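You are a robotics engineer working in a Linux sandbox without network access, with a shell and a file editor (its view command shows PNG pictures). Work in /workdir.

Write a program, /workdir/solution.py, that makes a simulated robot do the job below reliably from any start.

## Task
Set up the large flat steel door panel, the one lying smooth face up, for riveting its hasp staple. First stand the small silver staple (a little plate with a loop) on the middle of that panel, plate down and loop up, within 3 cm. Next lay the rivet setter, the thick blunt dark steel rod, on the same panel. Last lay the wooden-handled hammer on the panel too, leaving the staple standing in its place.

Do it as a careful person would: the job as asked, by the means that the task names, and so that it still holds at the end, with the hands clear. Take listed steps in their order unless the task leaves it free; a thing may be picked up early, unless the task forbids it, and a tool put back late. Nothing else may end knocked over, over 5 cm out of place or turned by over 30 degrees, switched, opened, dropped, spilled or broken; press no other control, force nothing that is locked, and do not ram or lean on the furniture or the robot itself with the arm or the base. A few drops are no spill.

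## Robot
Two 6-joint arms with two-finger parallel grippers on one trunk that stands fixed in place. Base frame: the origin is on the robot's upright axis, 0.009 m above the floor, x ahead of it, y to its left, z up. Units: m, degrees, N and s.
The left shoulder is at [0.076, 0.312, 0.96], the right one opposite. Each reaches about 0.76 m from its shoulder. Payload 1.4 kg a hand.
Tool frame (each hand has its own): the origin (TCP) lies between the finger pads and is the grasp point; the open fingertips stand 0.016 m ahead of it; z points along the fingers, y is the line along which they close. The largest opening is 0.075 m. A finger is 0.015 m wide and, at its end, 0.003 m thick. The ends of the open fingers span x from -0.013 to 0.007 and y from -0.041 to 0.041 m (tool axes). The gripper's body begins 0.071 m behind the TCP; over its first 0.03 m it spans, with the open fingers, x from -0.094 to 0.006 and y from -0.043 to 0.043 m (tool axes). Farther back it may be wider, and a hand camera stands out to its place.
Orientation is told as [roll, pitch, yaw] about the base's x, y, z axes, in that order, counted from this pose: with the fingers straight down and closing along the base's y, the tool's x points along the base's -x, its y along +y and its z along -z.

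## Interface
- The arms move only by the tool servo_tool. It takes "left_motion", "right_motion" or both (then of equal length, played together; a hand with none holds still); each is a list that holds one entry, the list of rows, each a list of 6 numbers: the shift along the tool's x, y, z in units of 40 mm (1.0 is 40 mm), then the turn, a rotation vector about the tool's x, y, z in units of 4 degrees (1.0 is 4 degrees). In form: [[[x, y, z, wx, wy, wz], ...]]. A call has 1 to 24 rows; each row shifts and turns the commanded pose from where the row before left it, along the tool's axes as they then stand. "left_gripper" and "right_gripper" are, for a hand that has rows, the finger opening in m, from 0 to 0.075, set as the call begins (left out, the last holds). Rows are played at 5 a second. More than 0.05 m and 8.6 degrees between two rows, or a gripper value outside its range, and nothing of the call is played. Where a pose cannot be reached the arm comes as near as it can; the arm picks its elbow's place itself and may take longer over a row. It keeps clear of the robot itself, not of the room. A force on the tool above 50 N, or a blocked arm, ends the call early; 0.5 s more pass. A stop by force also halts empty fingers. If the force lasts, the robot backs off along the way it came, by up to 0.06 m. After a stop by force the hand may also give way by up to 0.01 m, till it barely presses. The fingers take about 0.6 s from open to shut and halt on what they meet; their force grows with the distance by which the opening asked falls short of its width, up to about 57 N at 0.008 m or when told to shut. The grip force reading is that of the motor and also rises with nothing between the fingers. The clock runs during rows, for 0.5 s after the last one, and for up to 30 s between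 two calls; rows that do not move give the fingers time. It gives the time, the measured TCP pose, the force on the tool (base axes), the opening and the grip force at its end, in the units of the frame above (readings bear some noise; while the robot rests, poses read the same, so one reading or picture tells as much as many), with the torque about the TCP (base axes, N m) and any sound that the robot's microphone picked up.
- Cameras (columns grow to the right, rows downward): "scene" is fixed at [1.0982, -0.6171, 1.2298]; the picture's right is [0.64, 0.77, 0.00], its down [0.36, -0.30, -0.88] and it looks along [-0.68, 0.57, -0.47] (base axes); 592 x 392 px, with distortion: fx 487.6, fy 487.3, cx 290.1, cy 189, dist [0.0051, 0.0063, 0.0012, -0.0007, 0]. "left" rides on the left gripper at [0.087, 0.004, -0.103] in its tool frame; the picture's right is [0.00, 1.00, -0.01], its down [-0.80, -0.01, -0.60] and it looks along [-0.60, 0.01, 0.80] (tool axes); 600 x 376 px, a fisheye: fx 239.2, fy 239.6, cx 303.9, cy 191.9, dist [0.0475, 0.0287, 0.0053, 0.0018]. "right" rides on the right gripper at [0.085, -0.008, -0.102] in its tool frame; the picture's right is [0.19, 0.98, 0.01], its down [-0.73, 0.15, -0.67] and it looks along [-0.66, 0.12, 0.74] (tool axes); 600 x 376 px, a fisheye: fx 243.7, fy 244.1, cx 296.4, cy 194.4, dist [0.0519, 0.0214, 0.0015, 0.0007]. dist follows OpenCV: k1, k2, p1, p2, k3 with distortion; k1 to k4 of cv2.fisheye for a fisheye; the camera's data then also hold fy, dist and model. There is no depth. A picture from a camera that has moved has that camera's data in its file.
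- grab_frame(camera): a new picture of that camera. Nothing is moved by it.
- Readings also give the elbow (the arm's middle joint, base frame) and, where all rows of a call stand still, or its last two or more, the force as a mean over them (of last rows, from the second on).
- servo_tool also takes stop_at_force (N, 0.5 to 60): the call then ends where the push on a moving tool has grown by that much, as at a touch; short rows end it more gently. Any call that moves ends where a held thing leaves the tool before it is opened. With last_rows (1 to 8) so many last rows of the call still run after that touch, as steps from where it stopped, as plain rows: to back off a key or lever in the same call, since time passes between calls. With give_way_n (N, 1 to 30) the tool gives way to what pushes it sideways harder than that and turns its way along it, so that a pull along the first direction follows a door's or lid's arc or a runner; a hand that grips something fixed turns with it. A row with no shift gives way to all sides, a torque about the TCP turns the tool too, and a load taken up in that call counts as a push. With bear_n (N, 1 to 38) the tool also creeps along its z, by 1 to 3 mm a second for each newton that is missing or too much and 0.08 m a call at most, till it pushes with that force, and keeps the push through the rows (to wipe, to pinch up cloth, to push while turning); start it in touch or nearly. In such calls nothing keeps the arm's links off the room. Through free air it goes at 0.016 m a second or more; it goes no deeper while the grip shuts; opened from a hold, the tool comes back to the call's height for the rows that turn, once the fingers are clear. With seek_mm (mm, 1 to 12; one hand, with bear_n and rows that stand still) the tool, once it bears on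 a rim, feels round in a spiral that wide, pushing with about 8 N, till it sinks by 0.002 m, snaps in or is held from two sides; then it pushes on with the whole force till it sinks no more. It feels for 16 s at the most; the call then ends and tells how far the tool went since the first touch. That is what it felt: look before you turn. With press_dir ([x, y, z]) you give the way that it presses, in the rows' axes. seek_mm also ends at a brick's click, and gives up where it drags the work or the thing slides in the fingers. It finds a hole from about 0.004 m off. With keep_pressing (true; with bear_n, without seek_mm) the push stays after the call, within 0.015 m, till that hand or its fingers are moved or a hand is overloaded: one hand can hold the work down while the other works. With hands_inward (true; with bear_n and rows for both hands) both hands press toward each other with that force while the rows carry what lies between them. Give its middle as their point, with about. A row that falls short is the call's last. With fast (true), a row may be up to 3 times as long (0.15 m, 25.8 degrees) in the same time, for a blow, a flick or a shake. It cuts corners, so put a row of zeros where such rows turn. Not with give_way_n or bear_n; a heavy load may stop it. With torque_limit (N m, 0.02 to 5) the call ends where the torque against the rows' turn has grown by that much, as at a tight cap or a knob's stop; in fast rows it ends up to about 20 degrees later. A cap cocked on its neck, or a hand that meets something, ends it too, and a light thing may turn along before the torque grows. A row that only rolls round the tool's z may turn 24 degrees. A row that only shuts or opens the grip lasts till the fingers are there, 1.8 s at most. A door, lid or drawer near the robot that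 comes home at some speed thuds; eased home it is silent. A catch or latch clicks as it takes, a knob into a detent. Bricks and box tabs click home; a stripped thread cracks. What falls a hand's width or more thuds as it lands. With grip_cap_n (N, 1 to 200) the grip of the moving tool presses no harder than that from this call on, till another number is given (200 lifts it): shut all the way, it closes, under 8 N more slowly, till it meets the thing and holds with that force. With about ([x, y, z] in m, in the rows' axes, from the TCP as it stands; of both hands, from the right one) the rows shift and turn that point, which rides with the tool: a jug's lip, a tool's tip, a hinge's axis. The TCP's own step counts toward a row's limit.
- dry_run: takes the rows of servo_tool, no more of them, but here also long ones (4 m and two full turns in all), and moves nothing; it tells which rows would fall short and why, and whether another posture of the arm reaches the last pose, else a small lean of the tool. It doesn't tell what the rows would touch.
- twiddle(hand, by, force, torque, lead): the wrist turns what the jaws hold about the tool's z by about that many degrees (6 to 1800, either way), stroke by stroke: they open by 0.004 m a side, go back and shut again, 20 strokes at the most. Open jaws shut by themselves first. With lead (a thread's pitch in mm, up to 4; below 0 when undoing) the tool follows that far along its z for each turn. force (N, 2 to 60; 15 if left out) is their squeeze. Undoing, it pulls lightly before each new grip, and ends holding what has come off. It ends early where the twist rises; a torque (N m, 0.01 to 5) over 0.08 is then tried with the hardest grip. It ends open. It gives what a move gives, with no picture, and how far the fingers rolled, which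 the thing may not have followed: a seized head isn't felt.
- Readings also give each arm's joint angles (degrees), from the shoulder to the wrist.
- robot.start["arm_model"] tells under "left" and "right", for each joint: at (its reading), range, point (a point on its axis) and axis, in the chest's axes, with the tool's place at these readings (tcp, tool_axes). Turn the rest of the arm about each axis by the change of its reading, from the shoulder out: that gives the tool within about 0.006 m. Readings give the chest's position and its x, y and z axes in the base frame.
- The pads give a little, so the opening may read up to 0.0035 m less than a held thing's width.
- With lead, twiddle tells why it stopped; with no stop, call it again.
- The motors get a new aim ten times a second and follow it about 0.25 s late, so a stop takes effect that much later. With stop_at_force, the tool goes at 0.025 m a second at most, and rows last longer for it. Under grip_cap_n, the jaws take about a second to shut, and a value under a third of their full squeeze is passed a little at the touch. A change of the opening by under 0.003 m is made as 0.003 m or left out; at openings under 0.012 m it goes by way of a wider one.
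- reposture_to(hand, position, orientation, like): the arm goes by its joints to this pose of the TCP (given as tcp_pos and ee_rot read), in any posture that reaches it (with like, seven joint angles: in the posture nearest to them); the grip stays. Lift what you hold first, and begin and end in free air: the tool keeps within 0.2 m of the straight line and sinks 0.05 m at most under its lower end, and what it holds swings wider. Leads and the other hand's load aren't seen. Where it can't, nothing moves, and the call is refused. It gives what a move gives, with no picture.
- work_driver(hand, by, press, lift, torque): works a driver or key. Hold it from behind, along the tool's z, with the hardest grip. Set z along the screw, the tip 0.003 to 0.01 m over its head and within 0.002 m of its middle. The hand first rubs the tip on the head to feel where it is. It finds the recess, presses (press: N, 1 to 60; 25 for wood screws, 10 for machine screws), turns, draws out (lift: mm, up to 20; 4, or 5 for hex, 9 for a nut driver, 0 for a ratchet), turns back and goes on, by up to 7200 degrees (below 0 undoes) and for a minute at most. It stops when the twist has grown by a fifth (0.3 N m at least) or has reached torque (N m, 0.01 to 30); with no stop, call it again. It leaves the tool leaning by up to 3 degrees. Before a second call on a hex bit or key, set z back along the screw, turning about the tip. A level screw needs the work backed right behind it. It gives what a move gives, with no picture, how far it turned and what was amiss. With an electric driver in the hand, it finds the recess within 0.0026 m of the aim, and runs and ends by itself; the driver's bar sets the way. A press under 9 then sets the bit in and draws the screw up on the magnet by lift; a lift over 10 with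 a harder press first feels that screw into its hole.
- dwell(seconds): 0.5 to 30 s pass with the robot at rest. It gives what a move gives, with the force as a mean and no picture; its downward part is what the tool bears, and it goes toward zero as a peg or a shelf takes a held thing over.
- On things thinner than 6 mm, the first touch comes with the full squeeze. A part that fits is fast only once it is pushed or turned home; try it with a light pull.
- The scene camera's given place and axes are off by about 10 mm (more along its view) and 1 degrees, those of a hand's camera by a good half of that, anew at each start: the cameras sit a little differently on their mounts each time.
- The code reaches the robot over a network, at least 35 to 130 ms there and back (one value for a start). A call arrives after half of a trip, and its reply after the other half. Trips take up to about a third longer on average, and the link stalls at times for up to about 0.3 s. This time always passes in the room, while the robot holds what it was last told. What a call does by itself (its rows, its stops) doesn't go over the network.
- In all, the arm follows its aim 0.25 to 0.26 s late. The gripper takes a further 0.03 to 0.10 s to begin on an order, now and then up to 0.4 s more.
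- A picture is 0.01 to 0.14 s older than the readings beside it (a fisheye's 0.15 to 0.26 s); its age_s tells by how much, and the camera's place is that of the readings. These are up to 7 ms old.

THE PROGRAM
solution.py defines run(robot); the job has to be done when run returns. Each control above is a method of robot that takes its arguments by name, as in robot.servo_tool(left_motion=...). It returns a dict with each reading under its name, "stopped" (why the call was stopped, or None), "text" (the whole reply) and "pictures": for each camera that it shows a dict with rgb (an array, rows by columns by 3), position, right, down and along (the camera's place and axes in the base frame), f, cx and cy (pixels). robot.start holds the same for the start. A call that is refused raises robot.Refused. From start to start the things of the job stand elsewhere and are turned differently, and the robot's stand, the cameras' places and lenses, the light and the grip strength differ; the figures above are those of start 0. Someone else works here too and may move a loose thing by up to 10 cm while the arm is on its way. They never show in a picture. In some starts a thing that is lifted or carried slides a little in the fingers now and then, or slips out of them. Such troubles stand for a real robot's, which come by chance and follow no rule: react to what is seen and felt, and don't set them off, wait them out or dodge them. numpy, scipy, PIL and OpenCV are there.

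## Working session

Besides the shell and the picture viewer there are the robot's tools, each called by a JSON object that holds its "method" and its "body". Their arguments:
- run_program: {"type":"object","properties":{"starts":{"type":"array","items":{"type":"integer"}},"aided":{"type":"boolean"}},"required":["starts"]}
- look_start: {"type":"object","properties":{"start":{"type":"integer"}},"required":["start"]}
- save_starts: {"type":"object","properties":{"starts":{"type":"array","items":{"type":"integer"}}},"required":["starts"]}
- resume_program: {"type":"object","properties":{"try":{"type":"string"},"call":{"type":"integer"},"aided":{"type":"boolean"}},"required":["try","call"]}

Start 0 reads:
t: 0.0
left_tcp_pos: [0.2494, 0.4826, 0.9621]
left_ee_rot: [0.4, 0.0, 0.1]
left_wrist_force: [-0.4, 0.1, 0.2]
left_torque: [0.03, -0.03, 0.03]
left_gripper_width: 0.0749
left_gripper_force: 0.0
left_joint angles: [-37.9, 5.2, 0.0, 103.3, 71.3, 90.3, -37.7]
left_elbow: [0.0951, 0.327, 1.2229]
right_tcp_pos: [0.318, -0.0986, 0.9785]
right_ee_rot: [0.5, 0.1, 0.3]
right_wrist_force: [-0.5, -0.6, -0.2]
right_torque: [-0.03, 0.0, 0.01]
right_gripper_width: 0.0749
right_gripper_force: 0.0
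right_joint angles: [33.5, 19.9, 0.0, 81.4, 78.4, 89.5, 33.2]
right_elbow: [0.152, -0.2391, 1.2079]
chest position: [0.0, -0.0001, 0.9601]
chest axes: [[1.0, 0.0, 0.0], [0.0, 1.0, 0.0], [0.0, 0.0, 1.0]]
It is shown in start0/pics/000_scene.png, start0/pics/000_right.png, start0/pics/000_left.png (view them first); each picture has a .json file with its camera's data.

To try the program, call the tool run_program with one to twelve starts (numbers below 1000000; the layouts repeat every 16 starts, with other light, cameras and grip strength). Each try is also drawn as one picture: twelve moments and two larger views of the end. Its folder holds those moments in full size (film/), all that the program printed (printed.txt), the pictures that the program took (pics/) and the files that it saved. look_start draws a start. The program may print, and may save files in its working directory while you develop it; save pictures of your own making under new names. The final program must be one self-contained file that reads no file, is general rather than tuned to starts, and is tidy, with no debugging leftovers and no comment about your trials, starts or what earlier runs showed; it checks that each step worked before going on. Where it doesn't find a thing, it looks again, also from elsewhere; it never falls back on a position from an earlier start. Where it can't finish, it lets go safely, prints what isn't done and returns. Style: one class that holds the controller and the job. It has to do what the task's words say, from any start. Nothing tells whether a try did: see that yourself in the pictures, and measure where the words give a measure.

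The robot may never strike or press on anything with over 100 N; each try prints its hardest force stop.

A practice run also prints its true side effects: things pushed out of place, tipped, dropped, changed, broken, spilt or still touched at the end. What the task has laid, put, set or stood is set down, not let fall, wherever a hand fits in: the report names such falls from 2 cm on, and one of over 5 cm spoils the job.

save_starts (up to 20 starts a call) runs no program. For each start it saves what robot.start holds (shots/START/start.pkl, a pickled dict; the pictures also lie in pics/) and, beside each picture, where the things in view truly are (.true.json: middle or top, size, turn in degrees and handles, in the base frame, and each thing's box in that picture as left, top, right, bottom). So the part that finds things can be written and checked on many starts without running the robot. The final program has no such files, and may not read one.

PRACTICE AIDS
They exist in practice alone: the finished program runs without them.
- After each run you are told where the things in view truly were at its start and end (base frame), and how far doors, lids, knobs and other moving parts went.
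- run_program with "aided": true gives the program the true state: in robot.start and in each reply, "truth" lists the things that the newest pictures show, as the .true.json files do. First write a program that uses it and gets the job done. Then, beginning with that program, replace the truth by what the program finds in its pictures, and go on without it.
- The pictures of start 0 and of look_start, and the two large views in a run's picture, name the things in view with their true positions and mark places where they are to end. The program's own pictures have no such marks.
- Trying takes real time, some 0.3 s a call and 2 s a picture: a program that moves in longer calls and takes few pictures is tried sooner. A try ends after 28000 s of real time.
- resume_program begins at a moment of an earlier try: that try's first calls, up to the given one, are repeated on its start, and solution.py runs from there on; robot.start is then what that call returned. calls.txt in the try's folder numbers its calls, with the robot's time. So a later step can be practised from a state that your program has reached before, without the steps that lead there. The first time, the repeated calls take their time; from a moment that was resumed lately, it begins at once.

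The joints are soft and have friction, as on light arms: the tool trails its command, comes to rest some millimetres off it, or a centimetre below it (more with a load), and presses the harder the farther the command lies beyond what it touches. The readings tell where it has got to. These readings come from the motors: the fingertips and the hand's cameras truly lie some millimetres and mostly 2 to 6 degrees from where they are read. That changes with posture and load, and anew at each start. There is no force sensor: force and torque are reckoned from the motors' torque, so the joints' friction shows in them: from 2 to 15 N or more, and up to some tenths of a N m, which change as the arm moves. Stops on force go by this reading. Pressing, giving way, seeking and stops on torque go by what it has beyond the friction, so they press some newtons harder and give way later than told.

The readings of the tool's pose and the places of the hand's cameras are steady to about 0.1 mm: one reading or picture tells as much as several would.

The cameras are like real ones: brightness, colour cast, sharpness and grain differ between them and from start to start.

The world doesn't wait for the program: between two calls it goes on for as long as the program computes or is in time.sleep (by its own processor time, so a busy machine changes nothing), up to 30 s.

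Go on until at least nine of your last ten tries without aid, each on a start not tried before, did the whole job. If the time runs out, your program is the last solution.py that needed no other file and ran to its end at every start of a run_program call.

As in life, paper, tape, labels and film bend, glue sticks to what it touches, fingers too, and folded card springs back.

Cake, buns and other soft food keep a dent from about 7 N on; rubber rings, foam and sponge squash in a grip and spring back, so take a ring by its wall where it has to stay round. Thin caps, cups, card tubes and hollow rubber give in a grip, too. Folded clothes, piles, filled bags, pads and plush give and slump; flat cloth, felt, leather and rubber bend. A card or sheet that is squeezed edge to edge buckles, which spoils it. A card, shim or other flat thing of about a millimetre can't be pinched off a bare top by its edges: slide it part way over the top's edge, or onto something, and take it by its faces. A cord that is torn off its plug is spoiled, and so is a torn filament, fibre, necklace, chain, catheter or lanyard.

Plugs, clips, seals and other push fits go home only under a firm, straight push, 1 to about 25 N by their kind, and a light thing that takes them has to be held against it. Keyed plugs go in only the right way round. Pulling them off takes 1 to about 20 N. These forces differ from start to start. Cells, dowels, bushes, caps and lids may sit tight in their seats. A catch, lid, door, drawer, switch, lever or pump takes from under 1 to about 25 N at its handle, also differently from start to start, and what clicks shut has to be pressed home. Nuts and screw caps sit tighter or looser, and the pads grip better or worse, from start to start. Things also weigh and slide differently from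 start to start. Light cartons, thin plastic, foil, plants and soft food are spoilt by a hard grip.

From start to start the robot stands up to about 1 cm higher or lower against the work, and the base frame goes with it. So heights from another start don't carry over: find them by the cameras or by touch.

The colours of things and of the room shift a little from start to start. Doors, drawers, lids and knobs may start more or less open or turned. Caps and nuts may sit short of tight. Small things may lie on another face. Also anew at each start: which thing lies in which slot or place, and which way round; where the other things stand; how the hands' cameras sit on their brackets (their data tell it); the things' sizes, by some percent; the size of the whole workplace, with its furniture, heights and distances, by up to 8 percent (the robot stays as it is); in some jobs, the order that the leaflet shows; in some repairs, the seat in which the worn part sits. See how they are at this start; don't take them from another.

```bash
cd /workdir; ls -laR . | head -50; cat start0/pics/*.json; nproc; free -g; python3 -c "import cv2, numpy, scipy; print(cv2.__version__, numpy.__version__, scipy.__version__)"
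```

```text
.:
total 16
drwxr-xr-x  4 agent agent 4096 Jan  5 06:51 .
drwxr-xr-x 22 root  root  4096 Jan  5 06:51 ..
drwxr-xr-x  2 agent agent 4096 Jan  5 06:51 pics
drwxr-xr-x  3 agent agent 4096 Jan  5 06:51 start0

./pics:
total 8
drwxr-xr-x 2 agent agent 4096 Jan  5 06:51 .
drwxr-xr-x 4 agent agent 4096 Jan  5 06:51 ..

./start0:
total 12
drwxr-xr-x 3 agent agent 4096 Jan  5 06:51 .
drwxr-xr-x 4 agent agent 4096 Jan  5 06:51 ..
drwxr-xr-x 2 agent agent 4096 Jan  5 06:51 pics

./start0/pics:
total 840
drwxr-xr-x 2 agent agent   4096 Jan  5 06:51 .
drwxr-xr-x 3 agent agent   4096 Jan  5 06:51 ..
-rw-r--r-- 1 agent agent    271 Jan  1  1970 000_left.json
-rw-r--r-- 1 agent agent 255526 Jan  1  1970 000_left.png
-rw-r--r-- 1 agent agent    274 Jan  1  1970 000_right.json
-rw-r--r-- 1 agent agent 270673 Jan  1  1970 000_right.png
-rw-r--r-- 1 agent agent    275 Jan  1  1970 000_scene.json
-rw-r--r-- 1 agent agent 303173 Jan  1  1970 000_scene.png
{"position": [0.1617, 0.4852, 1.0641], "right": [0.001, 0.9998, 0.0165], "down": [0.799, -0.0107, 0.6012], "along": [0.6013, 0.0126, -0.7989], "f": 239.2, "cx": 303.9, "cy": 191.9, "fy": 239.6, "dist": [0.0475, 0.0287, 0.0053, 0.0018], "model": "fisheye", "age_s": 0.217}{"position": [0.2323, -0.108, 1.0799], "right": [-0.1964, 0.9805, -0.0015], "down": [0.7302, 0.1473, 0.6672], "along": [0.6544, 0.1301, -0.7449], "f": 243.7, "cx": 296.4, "cy": 194.4, "fy": 244.1, "dist": [0.0519, 0.0214, 0.0015, 0.0007], "model": "fisheye", "age_s": 0.178}{"position": [1.0982, -0.6171, 1.2298], "right": [0.6422, 0.7666, 0.0], "down": [0.3598, -0.3014, -0.883], "along": [-0.6769, 0.5671, -0.4693], "f": 487.6, "cx": 290.1, "cy": 189.0, "fy": 487.3, "dist": [0.0051, 0.0063, 0.0012, -0.0007, 0], "model": "radial", "age_s": 0.136}2
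               total        used        free      shared  buff/cache   available
Mem:               3           0           3           0           0           3
Swap:              0           0           0
4.12.0 2.3.5 1.16.1
```

View /workdir/start0/pics/000_scene.png

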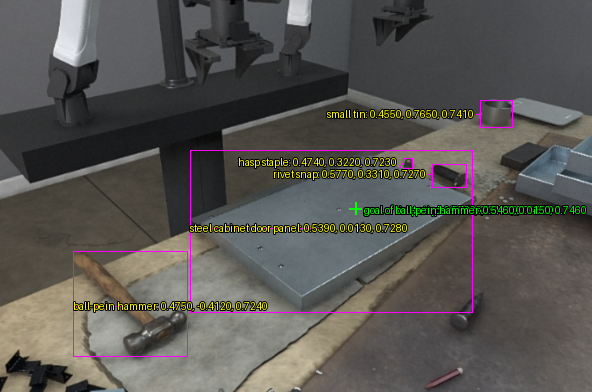

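View /workdir/start0/pics/000_right.png

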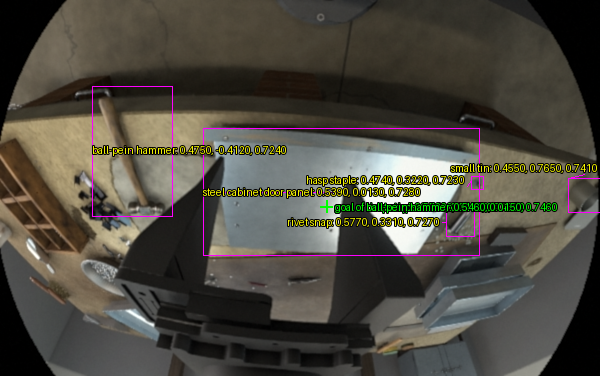

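View /workdir/start0/pics/000_left.png

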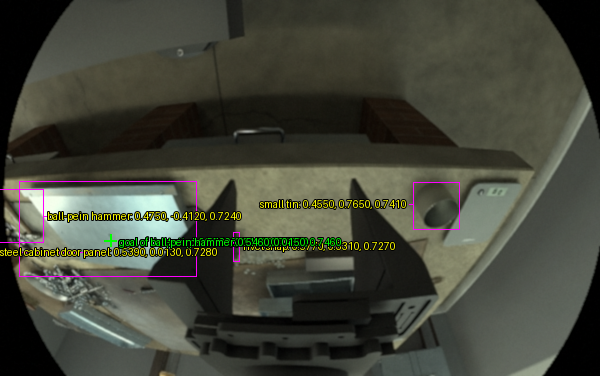

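{"method": "save_starts", "body": {"starts": [0,1,2,3,4,5,6,7,8,9,10,11,12,13,14,15]}}

```text
shots/0: start.pkl, pics/000_scene.true.json, pics/000_right.true.json, pics/000_left.true.json
shots/1: start.pkl, pics/000_scene.true.json, pics/000_right.true.json, pics/000_left.true.json
shots/2: start.pkl, pics/000_scene.true.json, pics/000_right.true.json, pics/000_left.true.json
shots/3: start.pkl, pics/000_scene.true.json, pics/000_right.true.json, pics/000_left.true.json
shots/4: start.pkl, pics/000_scene.true.json, pics/000_right.true.json, pics/000_left.true.json
shots/5: start.pkl, pics/000_scene.true.json, pics/000_right.true.json, pics/000_left.true.json
shots/6: start.pkl, pics/000_scene.true.json, pics/000_right.true.json, pics/000_left.true.json
shots/7: start.pkl, pics/000_scene.true.json, pics/000_right.true.json, pics/000_left.true.json
shots/8: start.pkl, pics/000_scene.true.json, pics/000_right.true.json, pics/000_left.true.json
shots/9: start.pkl, pics/000_scene.true.json, pics/000_right.true.json, pics/000_left.true.json
shots/10: start.pkl, pics/000_scene.true.json, pics/000_right.true.json, pics/000_left.true.json
shots/11: start.pkl, 
shots/12: start.pkl, pics/000_scene.true.json, pics/000_right.true.json, pics/000_left.true.json
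shots/13: start.pkl, pics/000_scene.true.json, pics/000_right.true.json, pics/000_left.true.json
shots/14: start.pkl, pics/000_scene.true.json, pics/000_right.true.json, pics/000_left.true.json
shots/15: start.pkl, pics/000_scene.true.json, pics/000_right.true.json, pics/000_left.true.json
```

```bash
cd /workdir; ls -R shots/0 shots/11; cat shots/0/pics/000_scene.true.json; echo; python3 -c "
import pickle
d=pickle.load(open('shots/0/start.pkl','rb'))
for k,v in d.items():
    if k=='pictures':
        for c,p in v.items(): print(c,{a:(b if a!='rgb' else b.shape) for a,b in p.items()})
    else: print(k,':',v)
"
```

```text
shots/0:
pics
start.pkl

shots/0/pics:
000_left.json
000_left.png
000_left.true.json
000_right.json
000_right.png
000_right.true.json
000_scene.json
000_scene.png
000_scene.true.json

shots/11:
pics
start.pkl

shots/11/pics:
000_left.json
000_left.png
000_right.json
000_right.png
000_scene.json
000_scene.png
{"time_s": 0.0, "things": [{"name": "hasp staple", "centre": [0.474, 0.322, 0.723], "size": [0.028, 0.02, 0.02], "yaw": -60.0, "tilt": 0, "foot_top_z": [0.713, 0.733], "box": [403, 158, 412, 168]}, {"name": "steel cabinet door panel", "centre": [0.539, 0.013, 0.728], "size": [0.491, 0.294, 0.03], "yaw": -90.0, "tilt": 0, "foot_top_z": [0.713, 0.743], "box": [190, 150, 472, 312]}, {"name": "rivet snap", "centre": [0.577, 0.331, 0.727], "size": [0.033, 0.032, 0.081], "yaw": -90.0, "tilt": 87, "foot_top_z": [0.704, 0.75], "box": [432, 164, 466, 187]}, {"name": "ball-pein hammer", "centre": [0.475, -0.412, 0.724], "size": [0.266, 0.092, 0.028], "yaw": 4.0, "tilt": 2, "foot_top_z": [0.707, 0.742], "box": [73, 251, 187, 356]}, {"name": "small tin", "centre": [0.455, 0.765, 0.741], "size": [0.078, 0.078, 0.056], "yaw": -90.0, "tilt": 0, "foot_top_z":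 [0.713, 0.769], "box": [480, 100, 512, 127]}]}
stopped : None
text : t: 0.0
left_tcp_pos: [0.2494, 0.4826, 0.9621]
left_ee_rot: [0.4, 0.0, 0.1]
left_wrist_force: [-0.4, 0.1, 0.2]
left_torque: [0.03, -0.03, 0.03]
left_gripper_width: 0.0749
left_gripper_force: 0.0
left_joint angles: [-37.9, 5.2, 0.0, 103.3, 71.3, 90.3, -37.7]
left_elbow: [0.0951, 0.327, 1.2229]
right_tcp_pos: [0.318, -0.0986, 0.9785]
right_ee_rot: [0.5, 0.1, 0.3]
right_wrist_force: [-0.5, -0.6, -0.2]
right_torque: [-0.03, 0.0, 0.01]
right_gripper_width: 0.0749
right_gripper_force: 0.0
right_joint angles: [33.5, 19.9, 0.0, 81.4, 78.4, 89.5, 33.2]
right_elbow: [0.152, -0.2391, 1.2079]
chest position: [0.0, -0.0001, 0.9601]
chest axes: [[1.0, 0.0, 0.0], [0.0, 1.0, 0.0], [0.0, 0.0, 1.0]]
t : 0.0
left_tcp_pos : [0.2494, 0.4826, 0.9621]
left_ee_rot : [0.4, 0.0, 0.1]
left_wrist_force : [-0.4, 0.1, 0.2]
left_torque : [0.03, -0.03, 0.03]
left_gripper_width : 0.0749
left_gripper_force : 0.0
left_joint angles : [-37.9, 5.2, 0.0, 103.3, 71.3, 90.3, -37.7]
left_elbow : [0.0951, 0.327, 1.2229]
right_tcp_pos : [0.318, -0.0986, 0.9785]
right_ee_rot : [0.5, 0.1, 0.3]
right_wrist_force : [-0.5, -0.6, -0.2]
right_torque : [-0.03, 0.0, 0.01]
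right_gripper_width : 0.0749
right_gripper_force : 0.0
right_joint angles : [33.5, 19.9, 0.0, 81.4, 78.4, 89.5, 33.2]
right_elbow : [0.152, -0.2391, 1.2079]
chest position : [0.0, -0.0001, 0.9601]
chest axes : [[1.0, 0.0, 0.0], [0.0, 1.0, 0.0], [0.0, 0.0, 1.0]]
scene {'position': array([ 1.0982, -0.6171,  1.2298]), 'right': array([0.6422, 0.7666, 0.    ]), 'down': array([ 0.3598, -0.3014, -0.883 ]), 'along': array([-0.6769,  0.5671, -0.4693]), 'f': 487.6, 'cx': 290.1, 'cy': 189.0, 'fy': 487.3, 'dist': array([ 0.0051,  0.0063,  0.0012, -0.0007,  0.    ]), 'model': 'radial', 'age_s': 0.136, 'rgb': (392, 592, 3)}
right {'position': array([ 0.2323, -0.108 ,  1.0799]), 'right': array([-0.1964,  0.9805, -0.0015]), 'down': array([0.7302, 0.1473, 0.6672]), 'along': array([ 0.6544,  0.1301, -0.7449]), 'f': 243.7, 'cx': 296.4, 'cy': 194.4, 'fy': 244.1, 'dist': array([0.0519, 0.0214, 0.0015, 0.0007]), 'model': 'fisheye', 'age_s': 0.178, 'rgb': (376, 600, 3)}
left {'position': array([0.1617, 0.4852, 1.0641]), 'right': array([0.001 , 0.9998, 0.0165]), 'down': array([ 0.799 , -0.0107,  0.6012]), 'along': array([ 0.6013,  0.0126, -0.7989]), 'f': 239.2, 'cx': 303.9, 'cy': 191.9, 'fy': 239.6, 'dist': array([0.0475, 0.0287, 0.0053, 0.0018]), 'model': 'fisheye', 'age_s': 0.217, 'rgb': (376, 600, 3)}
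arm_model : {'left': {'at': [-37.87, 5.22, 0.0, 103.26, 71.27, 90.34, -37.74], 'range': [[-148.0, 173.0], [-88.0, 118.0], [0.0, 0.0], [2.0, 175.0], [-88.0, 88.0], [2.0, 178.0], [-118.0, 118.0]], 'point': [[0.06, 0.3, -0.0409], [0.0758, 0.3123, 0.0], [0.0758, 0.3123, 0.0], [0.0948, 0.327, 0.2629], [0.2932, 0.4813, 0.2422], [0.3246, 0.5058, 0.1683], [0.2935, 0.4818, 0.1329]], 'axis': [[0.0, 0.0, -1.0], [-0.6138, 0.7894, 0.0], [0.0, 0.0, 0.0], [-0.6138, 0.7894, 0.0], [-0.6138, 0.7894, 0.0], [0.7894, 0.6138, 0.0044], [0.0001, -0.0074, 1.0]], 'slides': [False, False, False, False, False, False, False], 'tcp': [0.2494, 0.4827, 0.0019], 'tool_axes': [[-1.0, -0.0023, 0.0001], [-0.0023, 1.0, 0.0074], [-0.0001, 0.0074, -1.0]]}, 'right': {'at': [33.49, 19.93, 0.0, 81.45, 78.43, 89.52, 33.21], 'range': [[-148.0, 173.0], [-88.0, 118.0], [0.0, 0.0], [2.0, 175.0], [-88.0, 88.0], [2.0, 178.0], [-118.0, 118.0]], 'point': [[0.06, -0.3, -0.0409], [0.0767, -0.2889, 0.0], [0.0767, -0.2889, 0.0], [0.1517, -0.2393, 0.2482], [0.3619, -0.1002, 0.2587], [0.3951, -0.0783, 0.1848], [0.3621, -0.0998, 0.1494]], 'axis': [[0.0, 0.0, 1.0], [-0.5518, 0.8339, 0.0], [0.0, 0.0, 0.0], [-0.5518, 0.8339, 0.0], [-0.5518, 0.8339, 0.0], [-0.8339, -0.5518, -0.0034], [-0.0018, 0.0089, -1.0]], 'slides': [False, False, False, False, False, False, False], 'tcp': [0.3178, -0.0988, 0.0185], 'tool_axes': [[-1.0, -0.0049, 0.0018], [-0.0049, 1.0, 0.0089], [-0.0018, 0.0089, -1.0]]}}
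```

```bash
cd /workdir; mkdir -p dev; cat > dev/mont.py <<'E'
import pickle,sys,cv2,numpy as np
def mont(ims,cols):
    h=max(i.shape[0] for i in ims); w=max(i.shape[1] for i in ims)
    rows=(len(ims)+cols-1)//cols
    M=np.zeros((rows*h,cols*w,3),np.uint8)
    for k,i in enumerate(ims):
        if i.ndim==2: i=np.dstack([i]*3)
        M[k//cols*h:k//cols*h+i.shape[0],k%cols*w:k%cols*w+i.shape[1]]=i
    return M
if __name__=='__main__':
    cam=sys.argv[1]; out=sys.argv[2]; ims=[]
    for s in sys.argv[3:]:
        d=pickle.load(open(f'shots/{s}/start.pkl','rb'))
        im=d['pictures'][cam]['rgb'][:,:,::-1].copy()
        cv2.putText(im,s,(5,20),0,.7,(0,255,255),2); ims.append(im)
    cv2.imwrite(out,mont(ims,3))
E
python3 dev/mont.py scene dev/a.png 0 1 2 3 4 5 6 7 8; python3 dev/mont.py scene dev/b.png 9 10 11 12 13 14 15
```

```text
(no output)
```

View /workdir/dev/a.png

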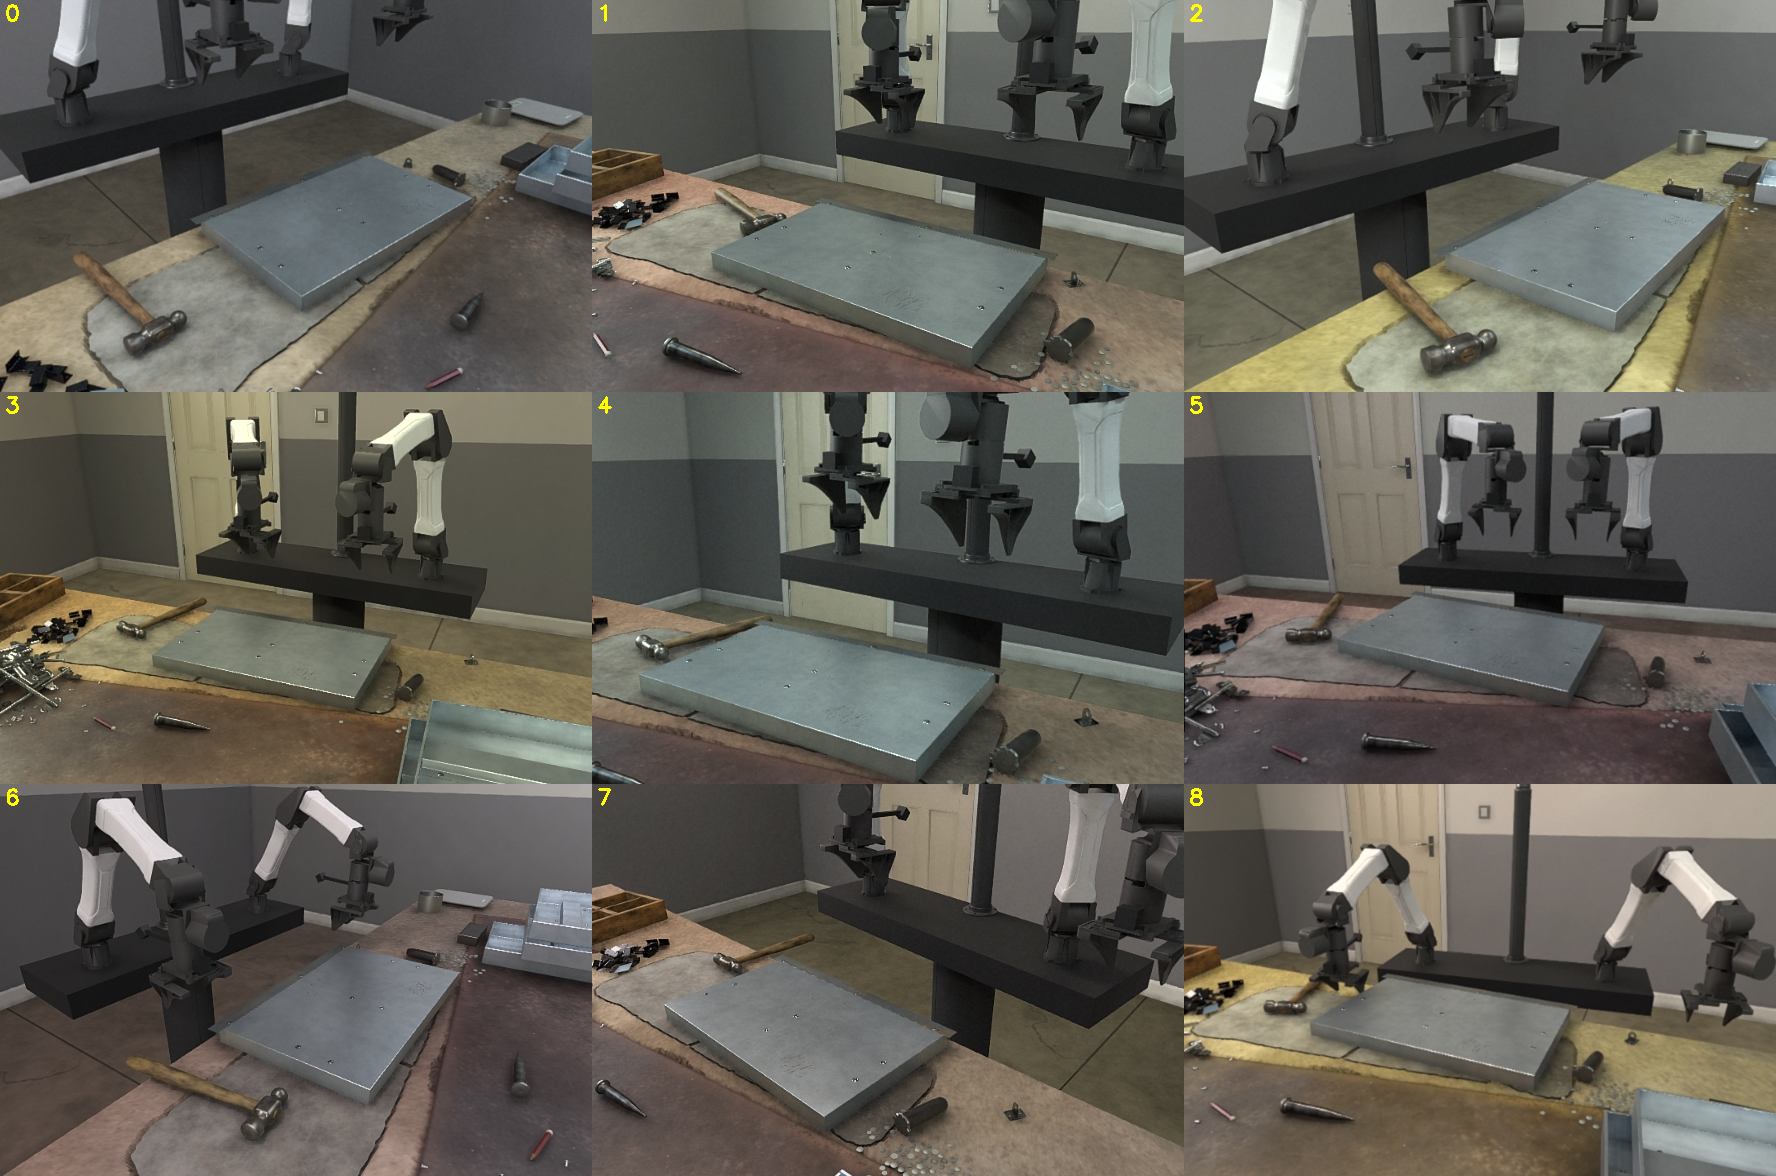

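View /workdir/dev/b.png

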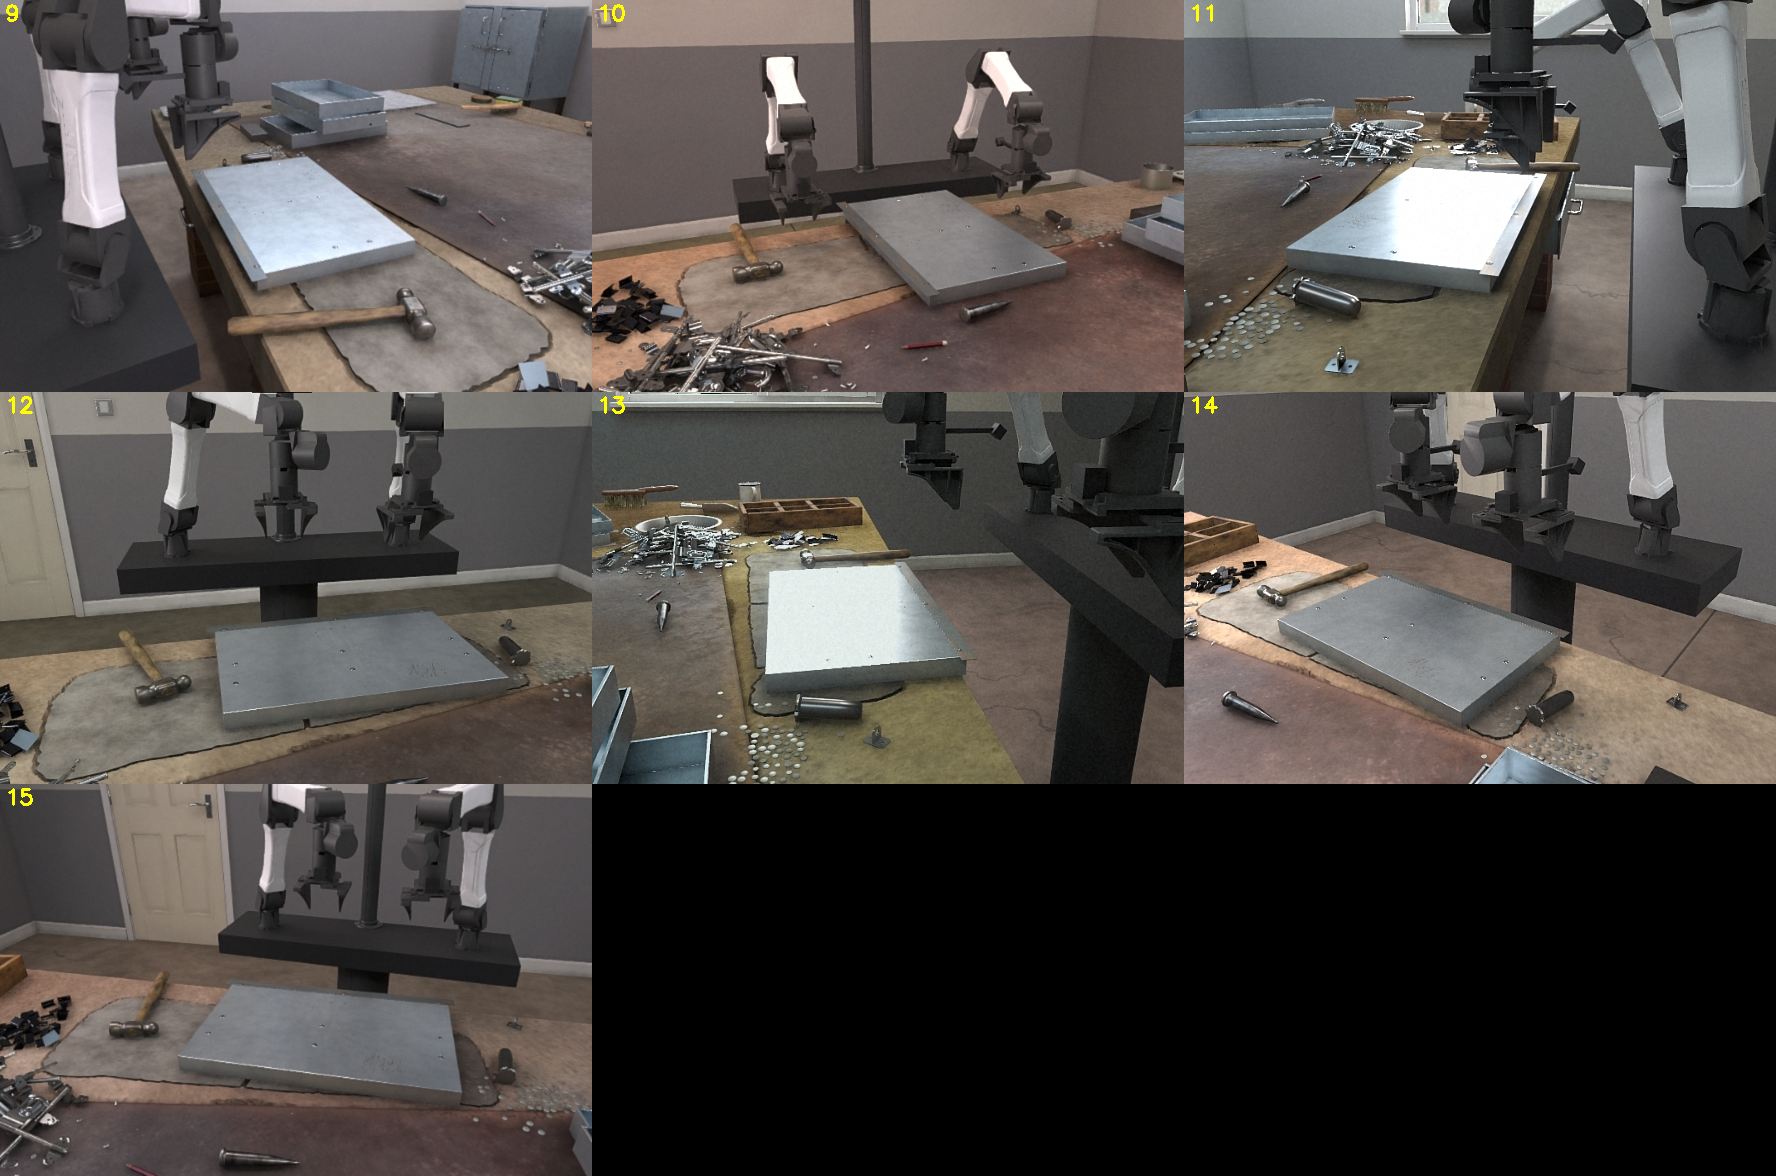

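```bash
cd /workdir; cat > dev/truth.py <<'E'
import json,pickle,glob,sys,os
def truth(s):
    T={}
    for c in ('scene','left','right'):
        f=f'/workdir/shots/{s}/pics/000_{c}.true.json'
        if os.path.exists(f):
            for t in json.load(open(f))['things']:
                T.setdefault(t['name'],dict(t)); T[t['name']]['box_'+c]=t['box']
    return T
if __name__=='__main__':
  for s in sys.argv[1:]:
    d=pickle.load(open(f'shots/{s}/start.pkl','rb'))
    print('==',s,d['left_tcp_pos'],d['right_tcp_pos'],d['pictures']['scene']['position'],d['pictures']['scene']['along'],d['chest position'])
    for n,t in sorted(truth(s).items()):
        print('  ',n,t['centre'],t['size'],t['yaw'],t['tilt'],t['foot_top_z'],[k[4:] for k in t if k.startswith('box_')],{k:v for k,v in t.items() if k not in('name','centre','size','yaw','tilt','foot_top_z') and not k.startswith('box')})
E
python3 dev/truth.py $(seq 0 15)
```

```text
== 0 [0.2494, 0.4826, 0.9621] [0.318, -0.0986, 0.9785] [ 1.0982 -0.6171  1.2298] [-0.6769  0.5671 -0.4693] [0.0, -0.0001, 0.9601]Traceback (most recent call last):
  File "/workdir/dev/truth.py", line 14, in <module>
    for n,t in sorted(truth(s).items()):
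                      ~~~~~^^^
  File "/workdir/dev/truth.py", line 8, in truth
    T.setdefault(t['name'],dict(t)); T[t['name']]['box_'+c]=t['box']
                                                            ~^^^^^^^
KeyError: 'box'
```

```bash
cd /workdir; sed -i "s/=t\['box'\]/=t.get('box')/; s/if k.startswith('box_')\]/if k.startswith('box_') and t[k]]/" dev/truth.py; python3 dev/truth.py $(seq 0 15) | cut -c1-200; cat shots/0/pics/000_left.true.json
```

```text
== 0 [0.2494, 0.4826, 0.9621] [0.318, -0.0986, 0.9785] [ 1.0982 -0.6171  1.2298] [-0.6769  0.5671 -0.4693] [0.0, -0.0001, 0.9601]
   ball-pein hammer [0.475, -0.412, 0.724] [0.266, 0.092, 0.028] 4.0 2 [0.707, 0.742] ['scene', 'left', 'right'] {}
   hasp staple [0.474, 0.322, 0.723] [0.028, 0.02, 0.02] -60.0 0 [0.713, 0.733] ['scene', 'right'] {}
   rivet snap [0.577, 0.331, 0.727] [0.033, 0.032, 0.081] -90.0 87 [0.704, 0.75] ['scene', 'left', 'right'] {}
   small tin [0.455, 0.765, 0.741] [0.078, 0.078, 0.056] -90.0 0 [0.713, 0.769] ['scene', 'left', 'right'] {}
   steel cabinet door panel [0.539, 0.013, 0.728] [0.491, 0.294, 0.03] -90.0 0 [0.713, 0.743] ['scene', 'left', 'right'] {}
== 1 [0.3311, 0.2134, 0.975] [0.3095, -0.1218, 0.9516] [1.1233 0.499  1.1362] [-0.7487 -0.5756 -0.3289] [0.0001, -0.0002, 0.9601]
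   ball-pein hammer [0.513, -0.389, 0.76] [0.273, 0.094, 0.028] 75.0 2 [0.742, 0.777] ['scene', 'left', 'right'] {}
   hasp staple [0.395, 0.29, 0.758] [0.028, 0.021, 0.02] -41.0 0 [0.748, 0.768] ['scene', 'left', 'right'] {}
   old punched disc [0.595, 0.317, 0.748] [0.008, 0.008, 0.001] -128.0 0 [0.748, 0.749] ['scene'] {}
   punched disc [0.545, 0.376, 0.748] [0.009, 0.009, 0.001] -74.0 0 [0.748, 0.749] ['scene'] {}
   rivet snap [0.555, 0.342, 0.762] [0.034, 0.032, 0.083] -86.0 87 [0.738, 0.785] ['scene', 'left', 'right'] {}
   steel cabinet door panel [0.539, 0.014, 0.763] [0.502, 0.301, 0.031] -86.0 0 [0.748, 0.778] ['scene', 'left', 'right'] {}
== 2 [0.2142, 0.5128, 0.9817] [0.2689, -0.0466, 0.9512] [ 0.9554 -0.6851  1.1246] [-0.6526  0.685  -0.3239] [0.0, 0.0001, 0.9601]
   ball-pein hammer [0.446, -0.291, 0.759] [0.274, 0.095, 0.029] -15.0 2 [0.741, 0.777] ['scene', 'left', 'right'] {}
   hasp staple [0.462, 0.459, 0.758] [0.029, 0.021, 0.02] 67.0 0 [0.748, 0.768] ['scene', 'left', 'right'] {}
   rivet snap [0.516, 0.398, 0.762] [0.034, 0.033, 0.084] -86.0 87 [0.738, 0.785] ['scene', 'left', 'right'] {}
   small tin [0.357, 0.834, 0.776] [0.08, 0.08, 0.057] -86.0 0 [0.748, 0.805] ['scene', 'left'] {}
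   steel backing bar [0.565, 0.644, 0.76] [0.137, 0.056, 0.025] -86.0 0 [0.748, 0.773] ['scene', 'left', 'right'] {}
   steel cabinet door panel [0.501, 0.069, 0.763] [0.505, 0.302, 0.031] -86.0 0 [0.748, 0.778] ['scene', 'left', 'right'] {}
== 3 [0.3225, 0.2289, 0.9597] [0.3244, -0.0815, 0.9604] [1.454  0.6055 1.3452] [-0.8278 -0.4273 -0.3635] [-0.0002, -0.0001, 0.96]
   ball-pein hammer [0.425, -0.335, 0.767] [0.279, 0.097, 0.029] -8.0 2 [0.749, 0.786] ['scene', 'left', 'right'] {}
   hasp staple [0.321, 0.468, 0.766] [0.029, 0.021, 0.021] -63.0 0 [0.755, 0.776] ['scene', 'left', 'right'] {}
   rivet snap [0.503, 0.378, 0.77] [0.035, 0.033, 0.085] -86.0 87 [0.746, 0.794] ['scene', 'left', 'right'] {}
   steel cabinet door panel [0.485, 0.043, 0.771] [0.515, 0.308, 0.031] -86.0 0 [0.755, 0.787] ['scene', 'left', 'right'] {}
== 4 [0.3375, 0.2004, 0.9753] [0.2602, -0.0813, 1.003] [1.0678 0.5464 1.1059] [-0.7633 -0.5831 -0.2782] [-0.0002, 0.0, 0.96]
   ball-pein hammer [0.452, -0.324, 0.753] [0.273, 0.094, 0.028] -7.0 2 [0.735, 0.771] ['scene', 'left', 'right'] {}
   hasp staple [0.352, 0.37, 0.751] [0.028, 0.021, 0.02] -35.0 0 [0.741, 0.762] ['scene', 'left', 'right'] {}
   old punched disc [0.475, 0.364, 0.742] [0.009, 0.009, 0.001] -70.0 0 [0.741, 0.742] ['scene'] {}
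   punched disc [0.539, 0.368, 0.742] [0.009, 0.009, 0.001] -73.0 180 [0.741, 0.742] ['scene'] {}
   rivet snap [0.494, 0.331, 0.755] [0.034, 0.032, 0.083] -83.0 87 [0.732, 0.779] ['scene', 'left', 'right'] {}
   steel cabinet door panel [0.495, 0.003, 0.756] [0.503, 0.301, 0.031] -83.0 0 [0.741, 0.772] ['scene', 'left', 'right'] {}
== 5 [0.2864, 0.1692, 1.0052] [0.261, -0.0815, 1.0053] [1.4093 0.1717 1.2511] [-0.9192 -0.2261 -0.3223] [-0.0002, 0.0001, 0.96]
   ball-pein hammer [0.477, -0.496, 0.81] [0.297, 0.103, 0.031] 17.0 2 [0.791, 0.83] ['scene', 'left', 'right'] {}
   hasp staple [0.515, 0.408, 0.809] [0.031, 0.023, 0.022] 96.0 0 [0.798, 0.82] ['scene', 'left', 'right'] {}
   rivet snap [0.604, 0.307, 0.813] [0.037, 0.035, 0.091] -91.0 87 [0.787, 0.839] ['scene', 'right'] {}
   steel cabinet door panel [0.532, -0.075, 0.814] [0.547, 0.327, 0.033] -102.0 0 [0.798, 0.831] ['scene', 'left', 'right'] {}
== 6 [0.3993, 0.3022, 0.8853] [0.3979, -0.3017, 0.8845] [ 1.065  -0.7819  1.2995] [-0.5558  0.7021 -0.4452] [0.0, 0.0, 0.96]
   ball-pein hammer [0.598, -0.436, 0.839] [0.301, 0.104, 0.031] 11.0 2 [0.819, 0.858] ['scene', 'left', 'right'] {}
   hasp staple [0.492, 0.263, 0.837] [0.031, 0.023, 0.022] 174.0 0 [0.826, 0.848] ['left', 'right'] {}
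{"time_s": 0.0, "things": [{"name": "hasp staple", "centre": [0.474, 0.322, 0.723], "size": [0.028, 0.02, 0.02], "yaw": -60.0, "tilt": 0, "foot_top_z": [0.713, 0.733]}, {"name": "steel cabinet door panel", "centre": [0.539, 0.013, 0.728], "size": [0.491, 0.294, 0.03], "yaw": -90.0, "tilt": 0, "foot_top_z": [0.713, 0.743], "box": [19, 181, 196, 276]}, {"name": "rivet snap", "centre": [0.577, 0.331, 0.727], "size": [0.033, 0.032, 0.081], "yaw": -90.0, "tilt": 87, "foot_top_z": [0.704, 0.75], "box": [233, 232, 239, 261]}, {"name": "ball-pein hammer", "centre": [0.475, -0.412, 0.724], "size": [0.266, 0.092, 0.028], "yaw": 4.0, "tilt": 2, "foot_top_z": [0.707, 0.742], "box": [-1, 189, 43, 242]}, {"name": "small tin", "centre": [0.455, 0.765, 0.741], "size": [0.078, 0.078, 0.056], "yaw": -90.0, "tilt": 0, "foot_top_z": [0.713, 0.769], "box": [413, 182, 459, 229]}]}Traceback (most recent call last):
  File "/workdir/dev/truth.py", line 15, in <module>
    print('  ',n,t['centre'],t['size'],t['yaw'],t['tilt'],t['foot_top_z'],[k[4:] for k in t if k.startswith('box_') and t[k]],{k:v for k,v in t.items() if k not in('name','centre','size','yaw','tilt','foot_top_z') and not k.startswith('box')})
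                             ~^^^^^^^^
KeyError: 'size'
```

```bash
cd /workdir; cat shots/6/pics/000_scene.true.json; echo; cat > dev/truth.py <<'E'
import json,pickle,glob,sys,os
def truth(s):
    T={}
    for c in ('scene','left','right'):
        f=f'/workdir/shots/{s}/pics/000_{c}.true.json'
        if os.path.exists(f):
            for t in json.load(open(f))['things']:
                d=T.setdefault(t['name'],{})
                for k,v in t.items():
                    if k!='box': d.setdefault(k,v)
                d['box_'+c]=t.get('box')
    return T
if __name__=='__main__':
  for s in sys.argv[1:]:
    d=pickle.load(open(f'shots/{s}/start.pkl','rb'))
    print('==',s,d['left_tcp_pos'],d['right_tcp_pos'],d['pictures']['scene']['position'])
    for n,t in sorted(truth(s).items()):
        if 'disc' in n: continue
        print('  ',n[:14],*[v for k,v in t.items() if k!='name' and not k.startswith('box')])
E
python3 dev/truth.py $(seq 6 15) | cut -c1-200
```

```text
{"time_s": 0.0, "things": [{"name": "hasp staple", "centre": [0.492, 0.263, 0.837], "size": [0.031, 0.023, 0.022], "yaw": 174.0, "tilt": 0, "foot_top_z": [0.826, 0.848]}, {"name": "steel cabinet door panel", "centre": [0.652, -0.042, 0.843], "size": [0.555, 0.332, 0.034], "yaw": -85.0, "tilt": 0, "foot_top_z": [0.826, 0.86], "box": [208, 159, 460, 322]}, {"name": "rivet snap", "centre": [0.665, 0.319, 0.841], "size": [0.038, 0.036, 0.092], "yaw": -85.0, "tilt": 87, "foot_top_z": [0.815, 0.867], "box": [406, 164, 440, 182]}, {"name": "ball-pein hammer", "centre": [0.598, -0.436, 0.839], "size": [0.301, 0.104, 0.031], "yaw": 11.0, "tilt": 2, "foot_top_z": [0.819, 0.858], "box": [126, 270, 288, 357]}, {"name": "tape measure", "centre": [0.526, 0.275, 0.638], "size": [0.076, 0.033, 0.065], "yaw": -85.0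, "tilt": 0, "foot_top_z": [0.605, 0.67]}, {"name": "left drawer", "centre": [0.6, 0.385, 0.627], "handles": [[0.38, 0.368, 0.648]], "moves": "slides", "axis": [-1.0, -0.08, 0.0], "now": 0.0551, "shut_open": [0.0, 0.345]}, {"name": "pliers", "centre": [0.521, 0.514, 0.613], "size": [0.181, 0.042, 0.016], "yaw": -77.0, "tilt": 1, "foot_top_z": [0.603, 0.623], "handles": [[0.519, 0.557, 0.612]]}, {"name": "steel backing bar", "centre": [0.717, 0.589, 0.841], "size": [0.141, 0.057, 0.03], "yaw": -85.0, "tilt": 0, "foot_top_z": [0.826, 0.855], "box": [457, 138, 488, 163]}]}
== 6 [0.3993, 0.3022, 0.8853] [0.3979, -0.3017, 0.8845] [ 1.065  -0.7819  1.2995]
   ball-pein hamm [0.598, -0.436, 0.839] [0.301, 0.104, 0.031] 11.0 2 [0.819, 0.858]
   hasp staple [0.492, 0.263, 0.837] [0.031, 0.023, 0.022] 174.0 0 [0.826, 0.848]
   left drawer [0.6, 0.385, 0.627] [[0.38, 0.368, 0.648]] slides [-1.0, -0.08, 0.0] 0.0551 [0.0, 0.345]
   pliers [0.521, 0.514, 0.613] [0.181, 0.042, 0.016] -77.0 1 [0.603, 0.623] [[0.519, 0.557, 0.612]]
   rivet snap [0.665, 0.319, 0.841] [0.038, 0.036, 0.092] -85.0 87 [0.815, 0.867]
   steel backing  [0.717, 0.589, 0.841] [0.141, 0.057, 0.03] -85.0 0 [0.826, 0.855]
   steel cabinet  [0.652, -0.042, 0.843] [0.555, 0.332, 0.034] -85.0 0 [0.826, 0.86]
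   tape measure [0.526, 0.275, 0.638] [0.076, 0.033, 0.065] -85.0 0 [0.605, 0.67]
== 7 [0.2158, 0.5051, 0.9643] [0.2689, -0.0503, 1.0036] [0.9604 0.7845 1.3001]
   ball-pein hamm [0.385, -0.327, 0.77] [0.28, 0.097, 0.029] 7.0 3 [0.749, 0.791]
   hasp staple [0.417, 0.46, 0.771] [0.029, 0.021, 0.021] -25.0 0 [0.761, 0.782]
   rivet snap [0.531, 0.375, 0.775] [0.035, 0.033, 0.086] -84.0 87 [0.751, 0.799]
   small tin [0.352, 0.813, 0.79] [0.082, 0.082, 0.058] -84.0 0 [0.761, 0.819]
   steel backing  [0.571, 0.627, 0.774] [0.141, 0.057, 0.027] -84.0 0 [0.761, 0.787]
   steel cabinet  [0.528, 0.039, 0.777] [0.515, 0.308, 0.031] -84.0 0 [0.761, 0.792]
== 8 [0.339, 0.5224, 0.8858] [0.3799, -0.4092, 0.8752] [1.3774 0.2381 1.3371]
   ball-pein hamm [0.391, -0.533, 0.865] [0.31, 0.107, 0.032] 12.0 2 [0.845, 0.885]
   black hinge [0.465, -0.732, 0.859] [0.031, 0.019, 0.003] -153.0 14 [0.854, 0.864]
   hasp staple [0.443, 0.355, 0.863] [0.032, 0.024, 0.023] 149.0 0 [0.851, 0.875]
   hinge leaf [0.466, -0.734, 0.856] turns [-0.86, -0.44, -0.24] [0.462, -0.726, 0.857] 0.0 [0.0, -180.0]
   rivet snap [0.597, 0.267, 0.867] [0.039, 0.037, 0.095] -97.0 87 [0.841, 0.894]
   small tin [0.515, 0.785, 0.884] [0.091, 0.091, 0.065] -97.0 0 [0.851, 0.916]
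   steel cabinet  [0.486, -0.08, 0.869] [0.572, 0.342, 0.035] -98.0 0 [0.851, 0.886]
== 9 [0.2699, 0.4517, 1.0233] [0.2522, -0.1057, 1.0251] [ 0.0518 -0.9025  1.2715]
   ball-pein hamm [0.36, -0.445, 0.83] [0.3, 0.104, 0.031] -22.0 2 [0.81, 0.849]
   hasp staple [0.472, 0.289, 0.828] [0.031, 0.023, 0.022] 124.0 0 [0.817, 0.839]
   rivet snap [0.568, 0.276, 0.832] [0.037, 0.036, 0.092] -97.0 87 [0.806, 0.858]
   small tin [0.488, 0.778, 0.848] [0.088, 0.088, 0.063] -97.0 0 [0.817, 0.88]
   steel cabinet  [0.483, -0.075, 0.834] [0.554, 0.331, 0.034] -97.0 0 [0.817, 0.851]
== 10 [0.3978, 0.2998, 0.8849] [0.3973, -0.3016, 0.8843] [ 1.6611 -0.4863  1.3711]
   ball-pein hamm [0.455, -0.435, 0.846] [0.304, 0.105, 0.032] 6.0 2 [0.826, 0.866]
   black hinge [0.593, -0.635, 0.841] [0.03, 0.019, 0.003] -148.0 14 [0.837, 0.844]
   hasp staple [0.434, 0.3, 0.844] [0.032, 0.023, 0.023] -72.0 0 [0.833, 0.856]
   hinge leaf [0.595, -0.638, 0.837] turns [-0.85, -0.53, 0.0] [0.59, -0.63, 0.838] -14.5 [0.0, -180.0]
   left drawer [0.532, 0.423, 0.633] [[0.31, 0.408, 0.653]] slides [-1.0, -0.06, 0.0] 0.0 [0.0, 0.349]
   rivet snap [0.541, 0.351, 0.849] [0.038, 0.036, 0.093] -86.0 87 [0.822, 0.875]
   steel backing  [0.598, 0.623, 0.847] [0.132, 0.054, 0.028] -86.0 0 [0.833, 0.861]
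   steel cabinet  [0.551, 0.007, 0.85] [0.56, 0.335, 0.034] 4.0 0 [0.833, 0.867]
== 11 [0.2958, 0.1535, 1.0273] [0.3985, -0.3008, 0.8849] [0.1896 0.8749 1.1589]
== 12 [0.3391, 0.2032, 0.961] [0.2682, -0.0504, 0.9616] [ 1.2904 -0.1746  1.2174]
   ball-pein hamm [0.449, -0.343, 0.769] [0.276, 0.096, 0.029] 24.0 2 [0.751, 0.787]
   hasp staple [0.416, 0.433, 0.768] [0.029, 0.021, 0.021] 17.0 0 [0.758, 0.778]
   rivet snap [0.532, 0.37, 0.772] [0.034, 0.033, 0.085] -87.0 87 [0.748, 0.796]
   steel cabinet  [0.51, 0.038, 0.773] [0.509, 0.305, 0.031] -87.0 0 [0.758, 0.789]
== 13 [0.2303, 0.5019, 0.9577] [0.328, -0.0631, 0.9386] [0.539  0.9631 1.1236]
   ball-pein hamm [0.502, -0.334, 0.747] [0.27, 0.093, 0.028] 11.0 2 [0.729, 0.765]
   hasp staple [0.507, 0.421, 0.746] [0.028, 0.021, 0.02] -39.0 0 [0.735, 0.756]
   rivet snap [0.563, 0.366, 0.749] [0.034, 0.032, 0.083] -87.0 87 [0.726, 0.773]
   small tin [0.412, 0.797, 0.764] [0.079, 0.079, 0.056] -87.0 0 [0.735, 0.792]
   steel cabinet  [0.524, 0.047, 0.751] [0.498, 0.298, 0.03] -85.0 0 [0.735, 0.766]
== 14 [0.3701, 0.2289, 0.9378] [0.3275, -0.0647, 0.9386] [1.0228 0.6639 1.2071]
   ball-pein hamm [0.444, -0.338, 0.747] [0.268, 0.093, 0.028] 0.0 2 [0.73, 0.764]
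   hasp staple [0.351, 0.481, 0.745] [0.028, 0.021, 0.02] -100.0 0 [0.735, 0.756]
   rivet snap [0.493, 0.347, 0.749] [0.033, 0.032, 0.082] -88.0 87 [0.726, 0.772]
   steel cabinet  [0.47, 0.025, 0.751] [0.494, 0.296, 0.03] -87.0 0 [0.735, 0.766]
== 15 [0.2876, 0.1714, 1.0141] [0.2628, -0.0703, 1.0125] [1.3168 0.1806 1.3516]
   ball-pein hamm [0.522, -0.442, 0.818] [0.298, 0.103, 0.031] 19.0 2 [0.798, 0.837]
   hasp staple [0.387, 0.4, 0.816] [0.031, 0.023, 0.022] -115.0 0 [0.805, 0.827]
   rivet snap [0.563, 0.359, 0.82] [0.037, 0.035, 0.091] -86.0 87 [0.794, 0.846]
   steel cabinet  [0.548, 0.001, 0.822] [0.549, 0.329, 0.033] -86.0 0 [0.805, 0.838]
```

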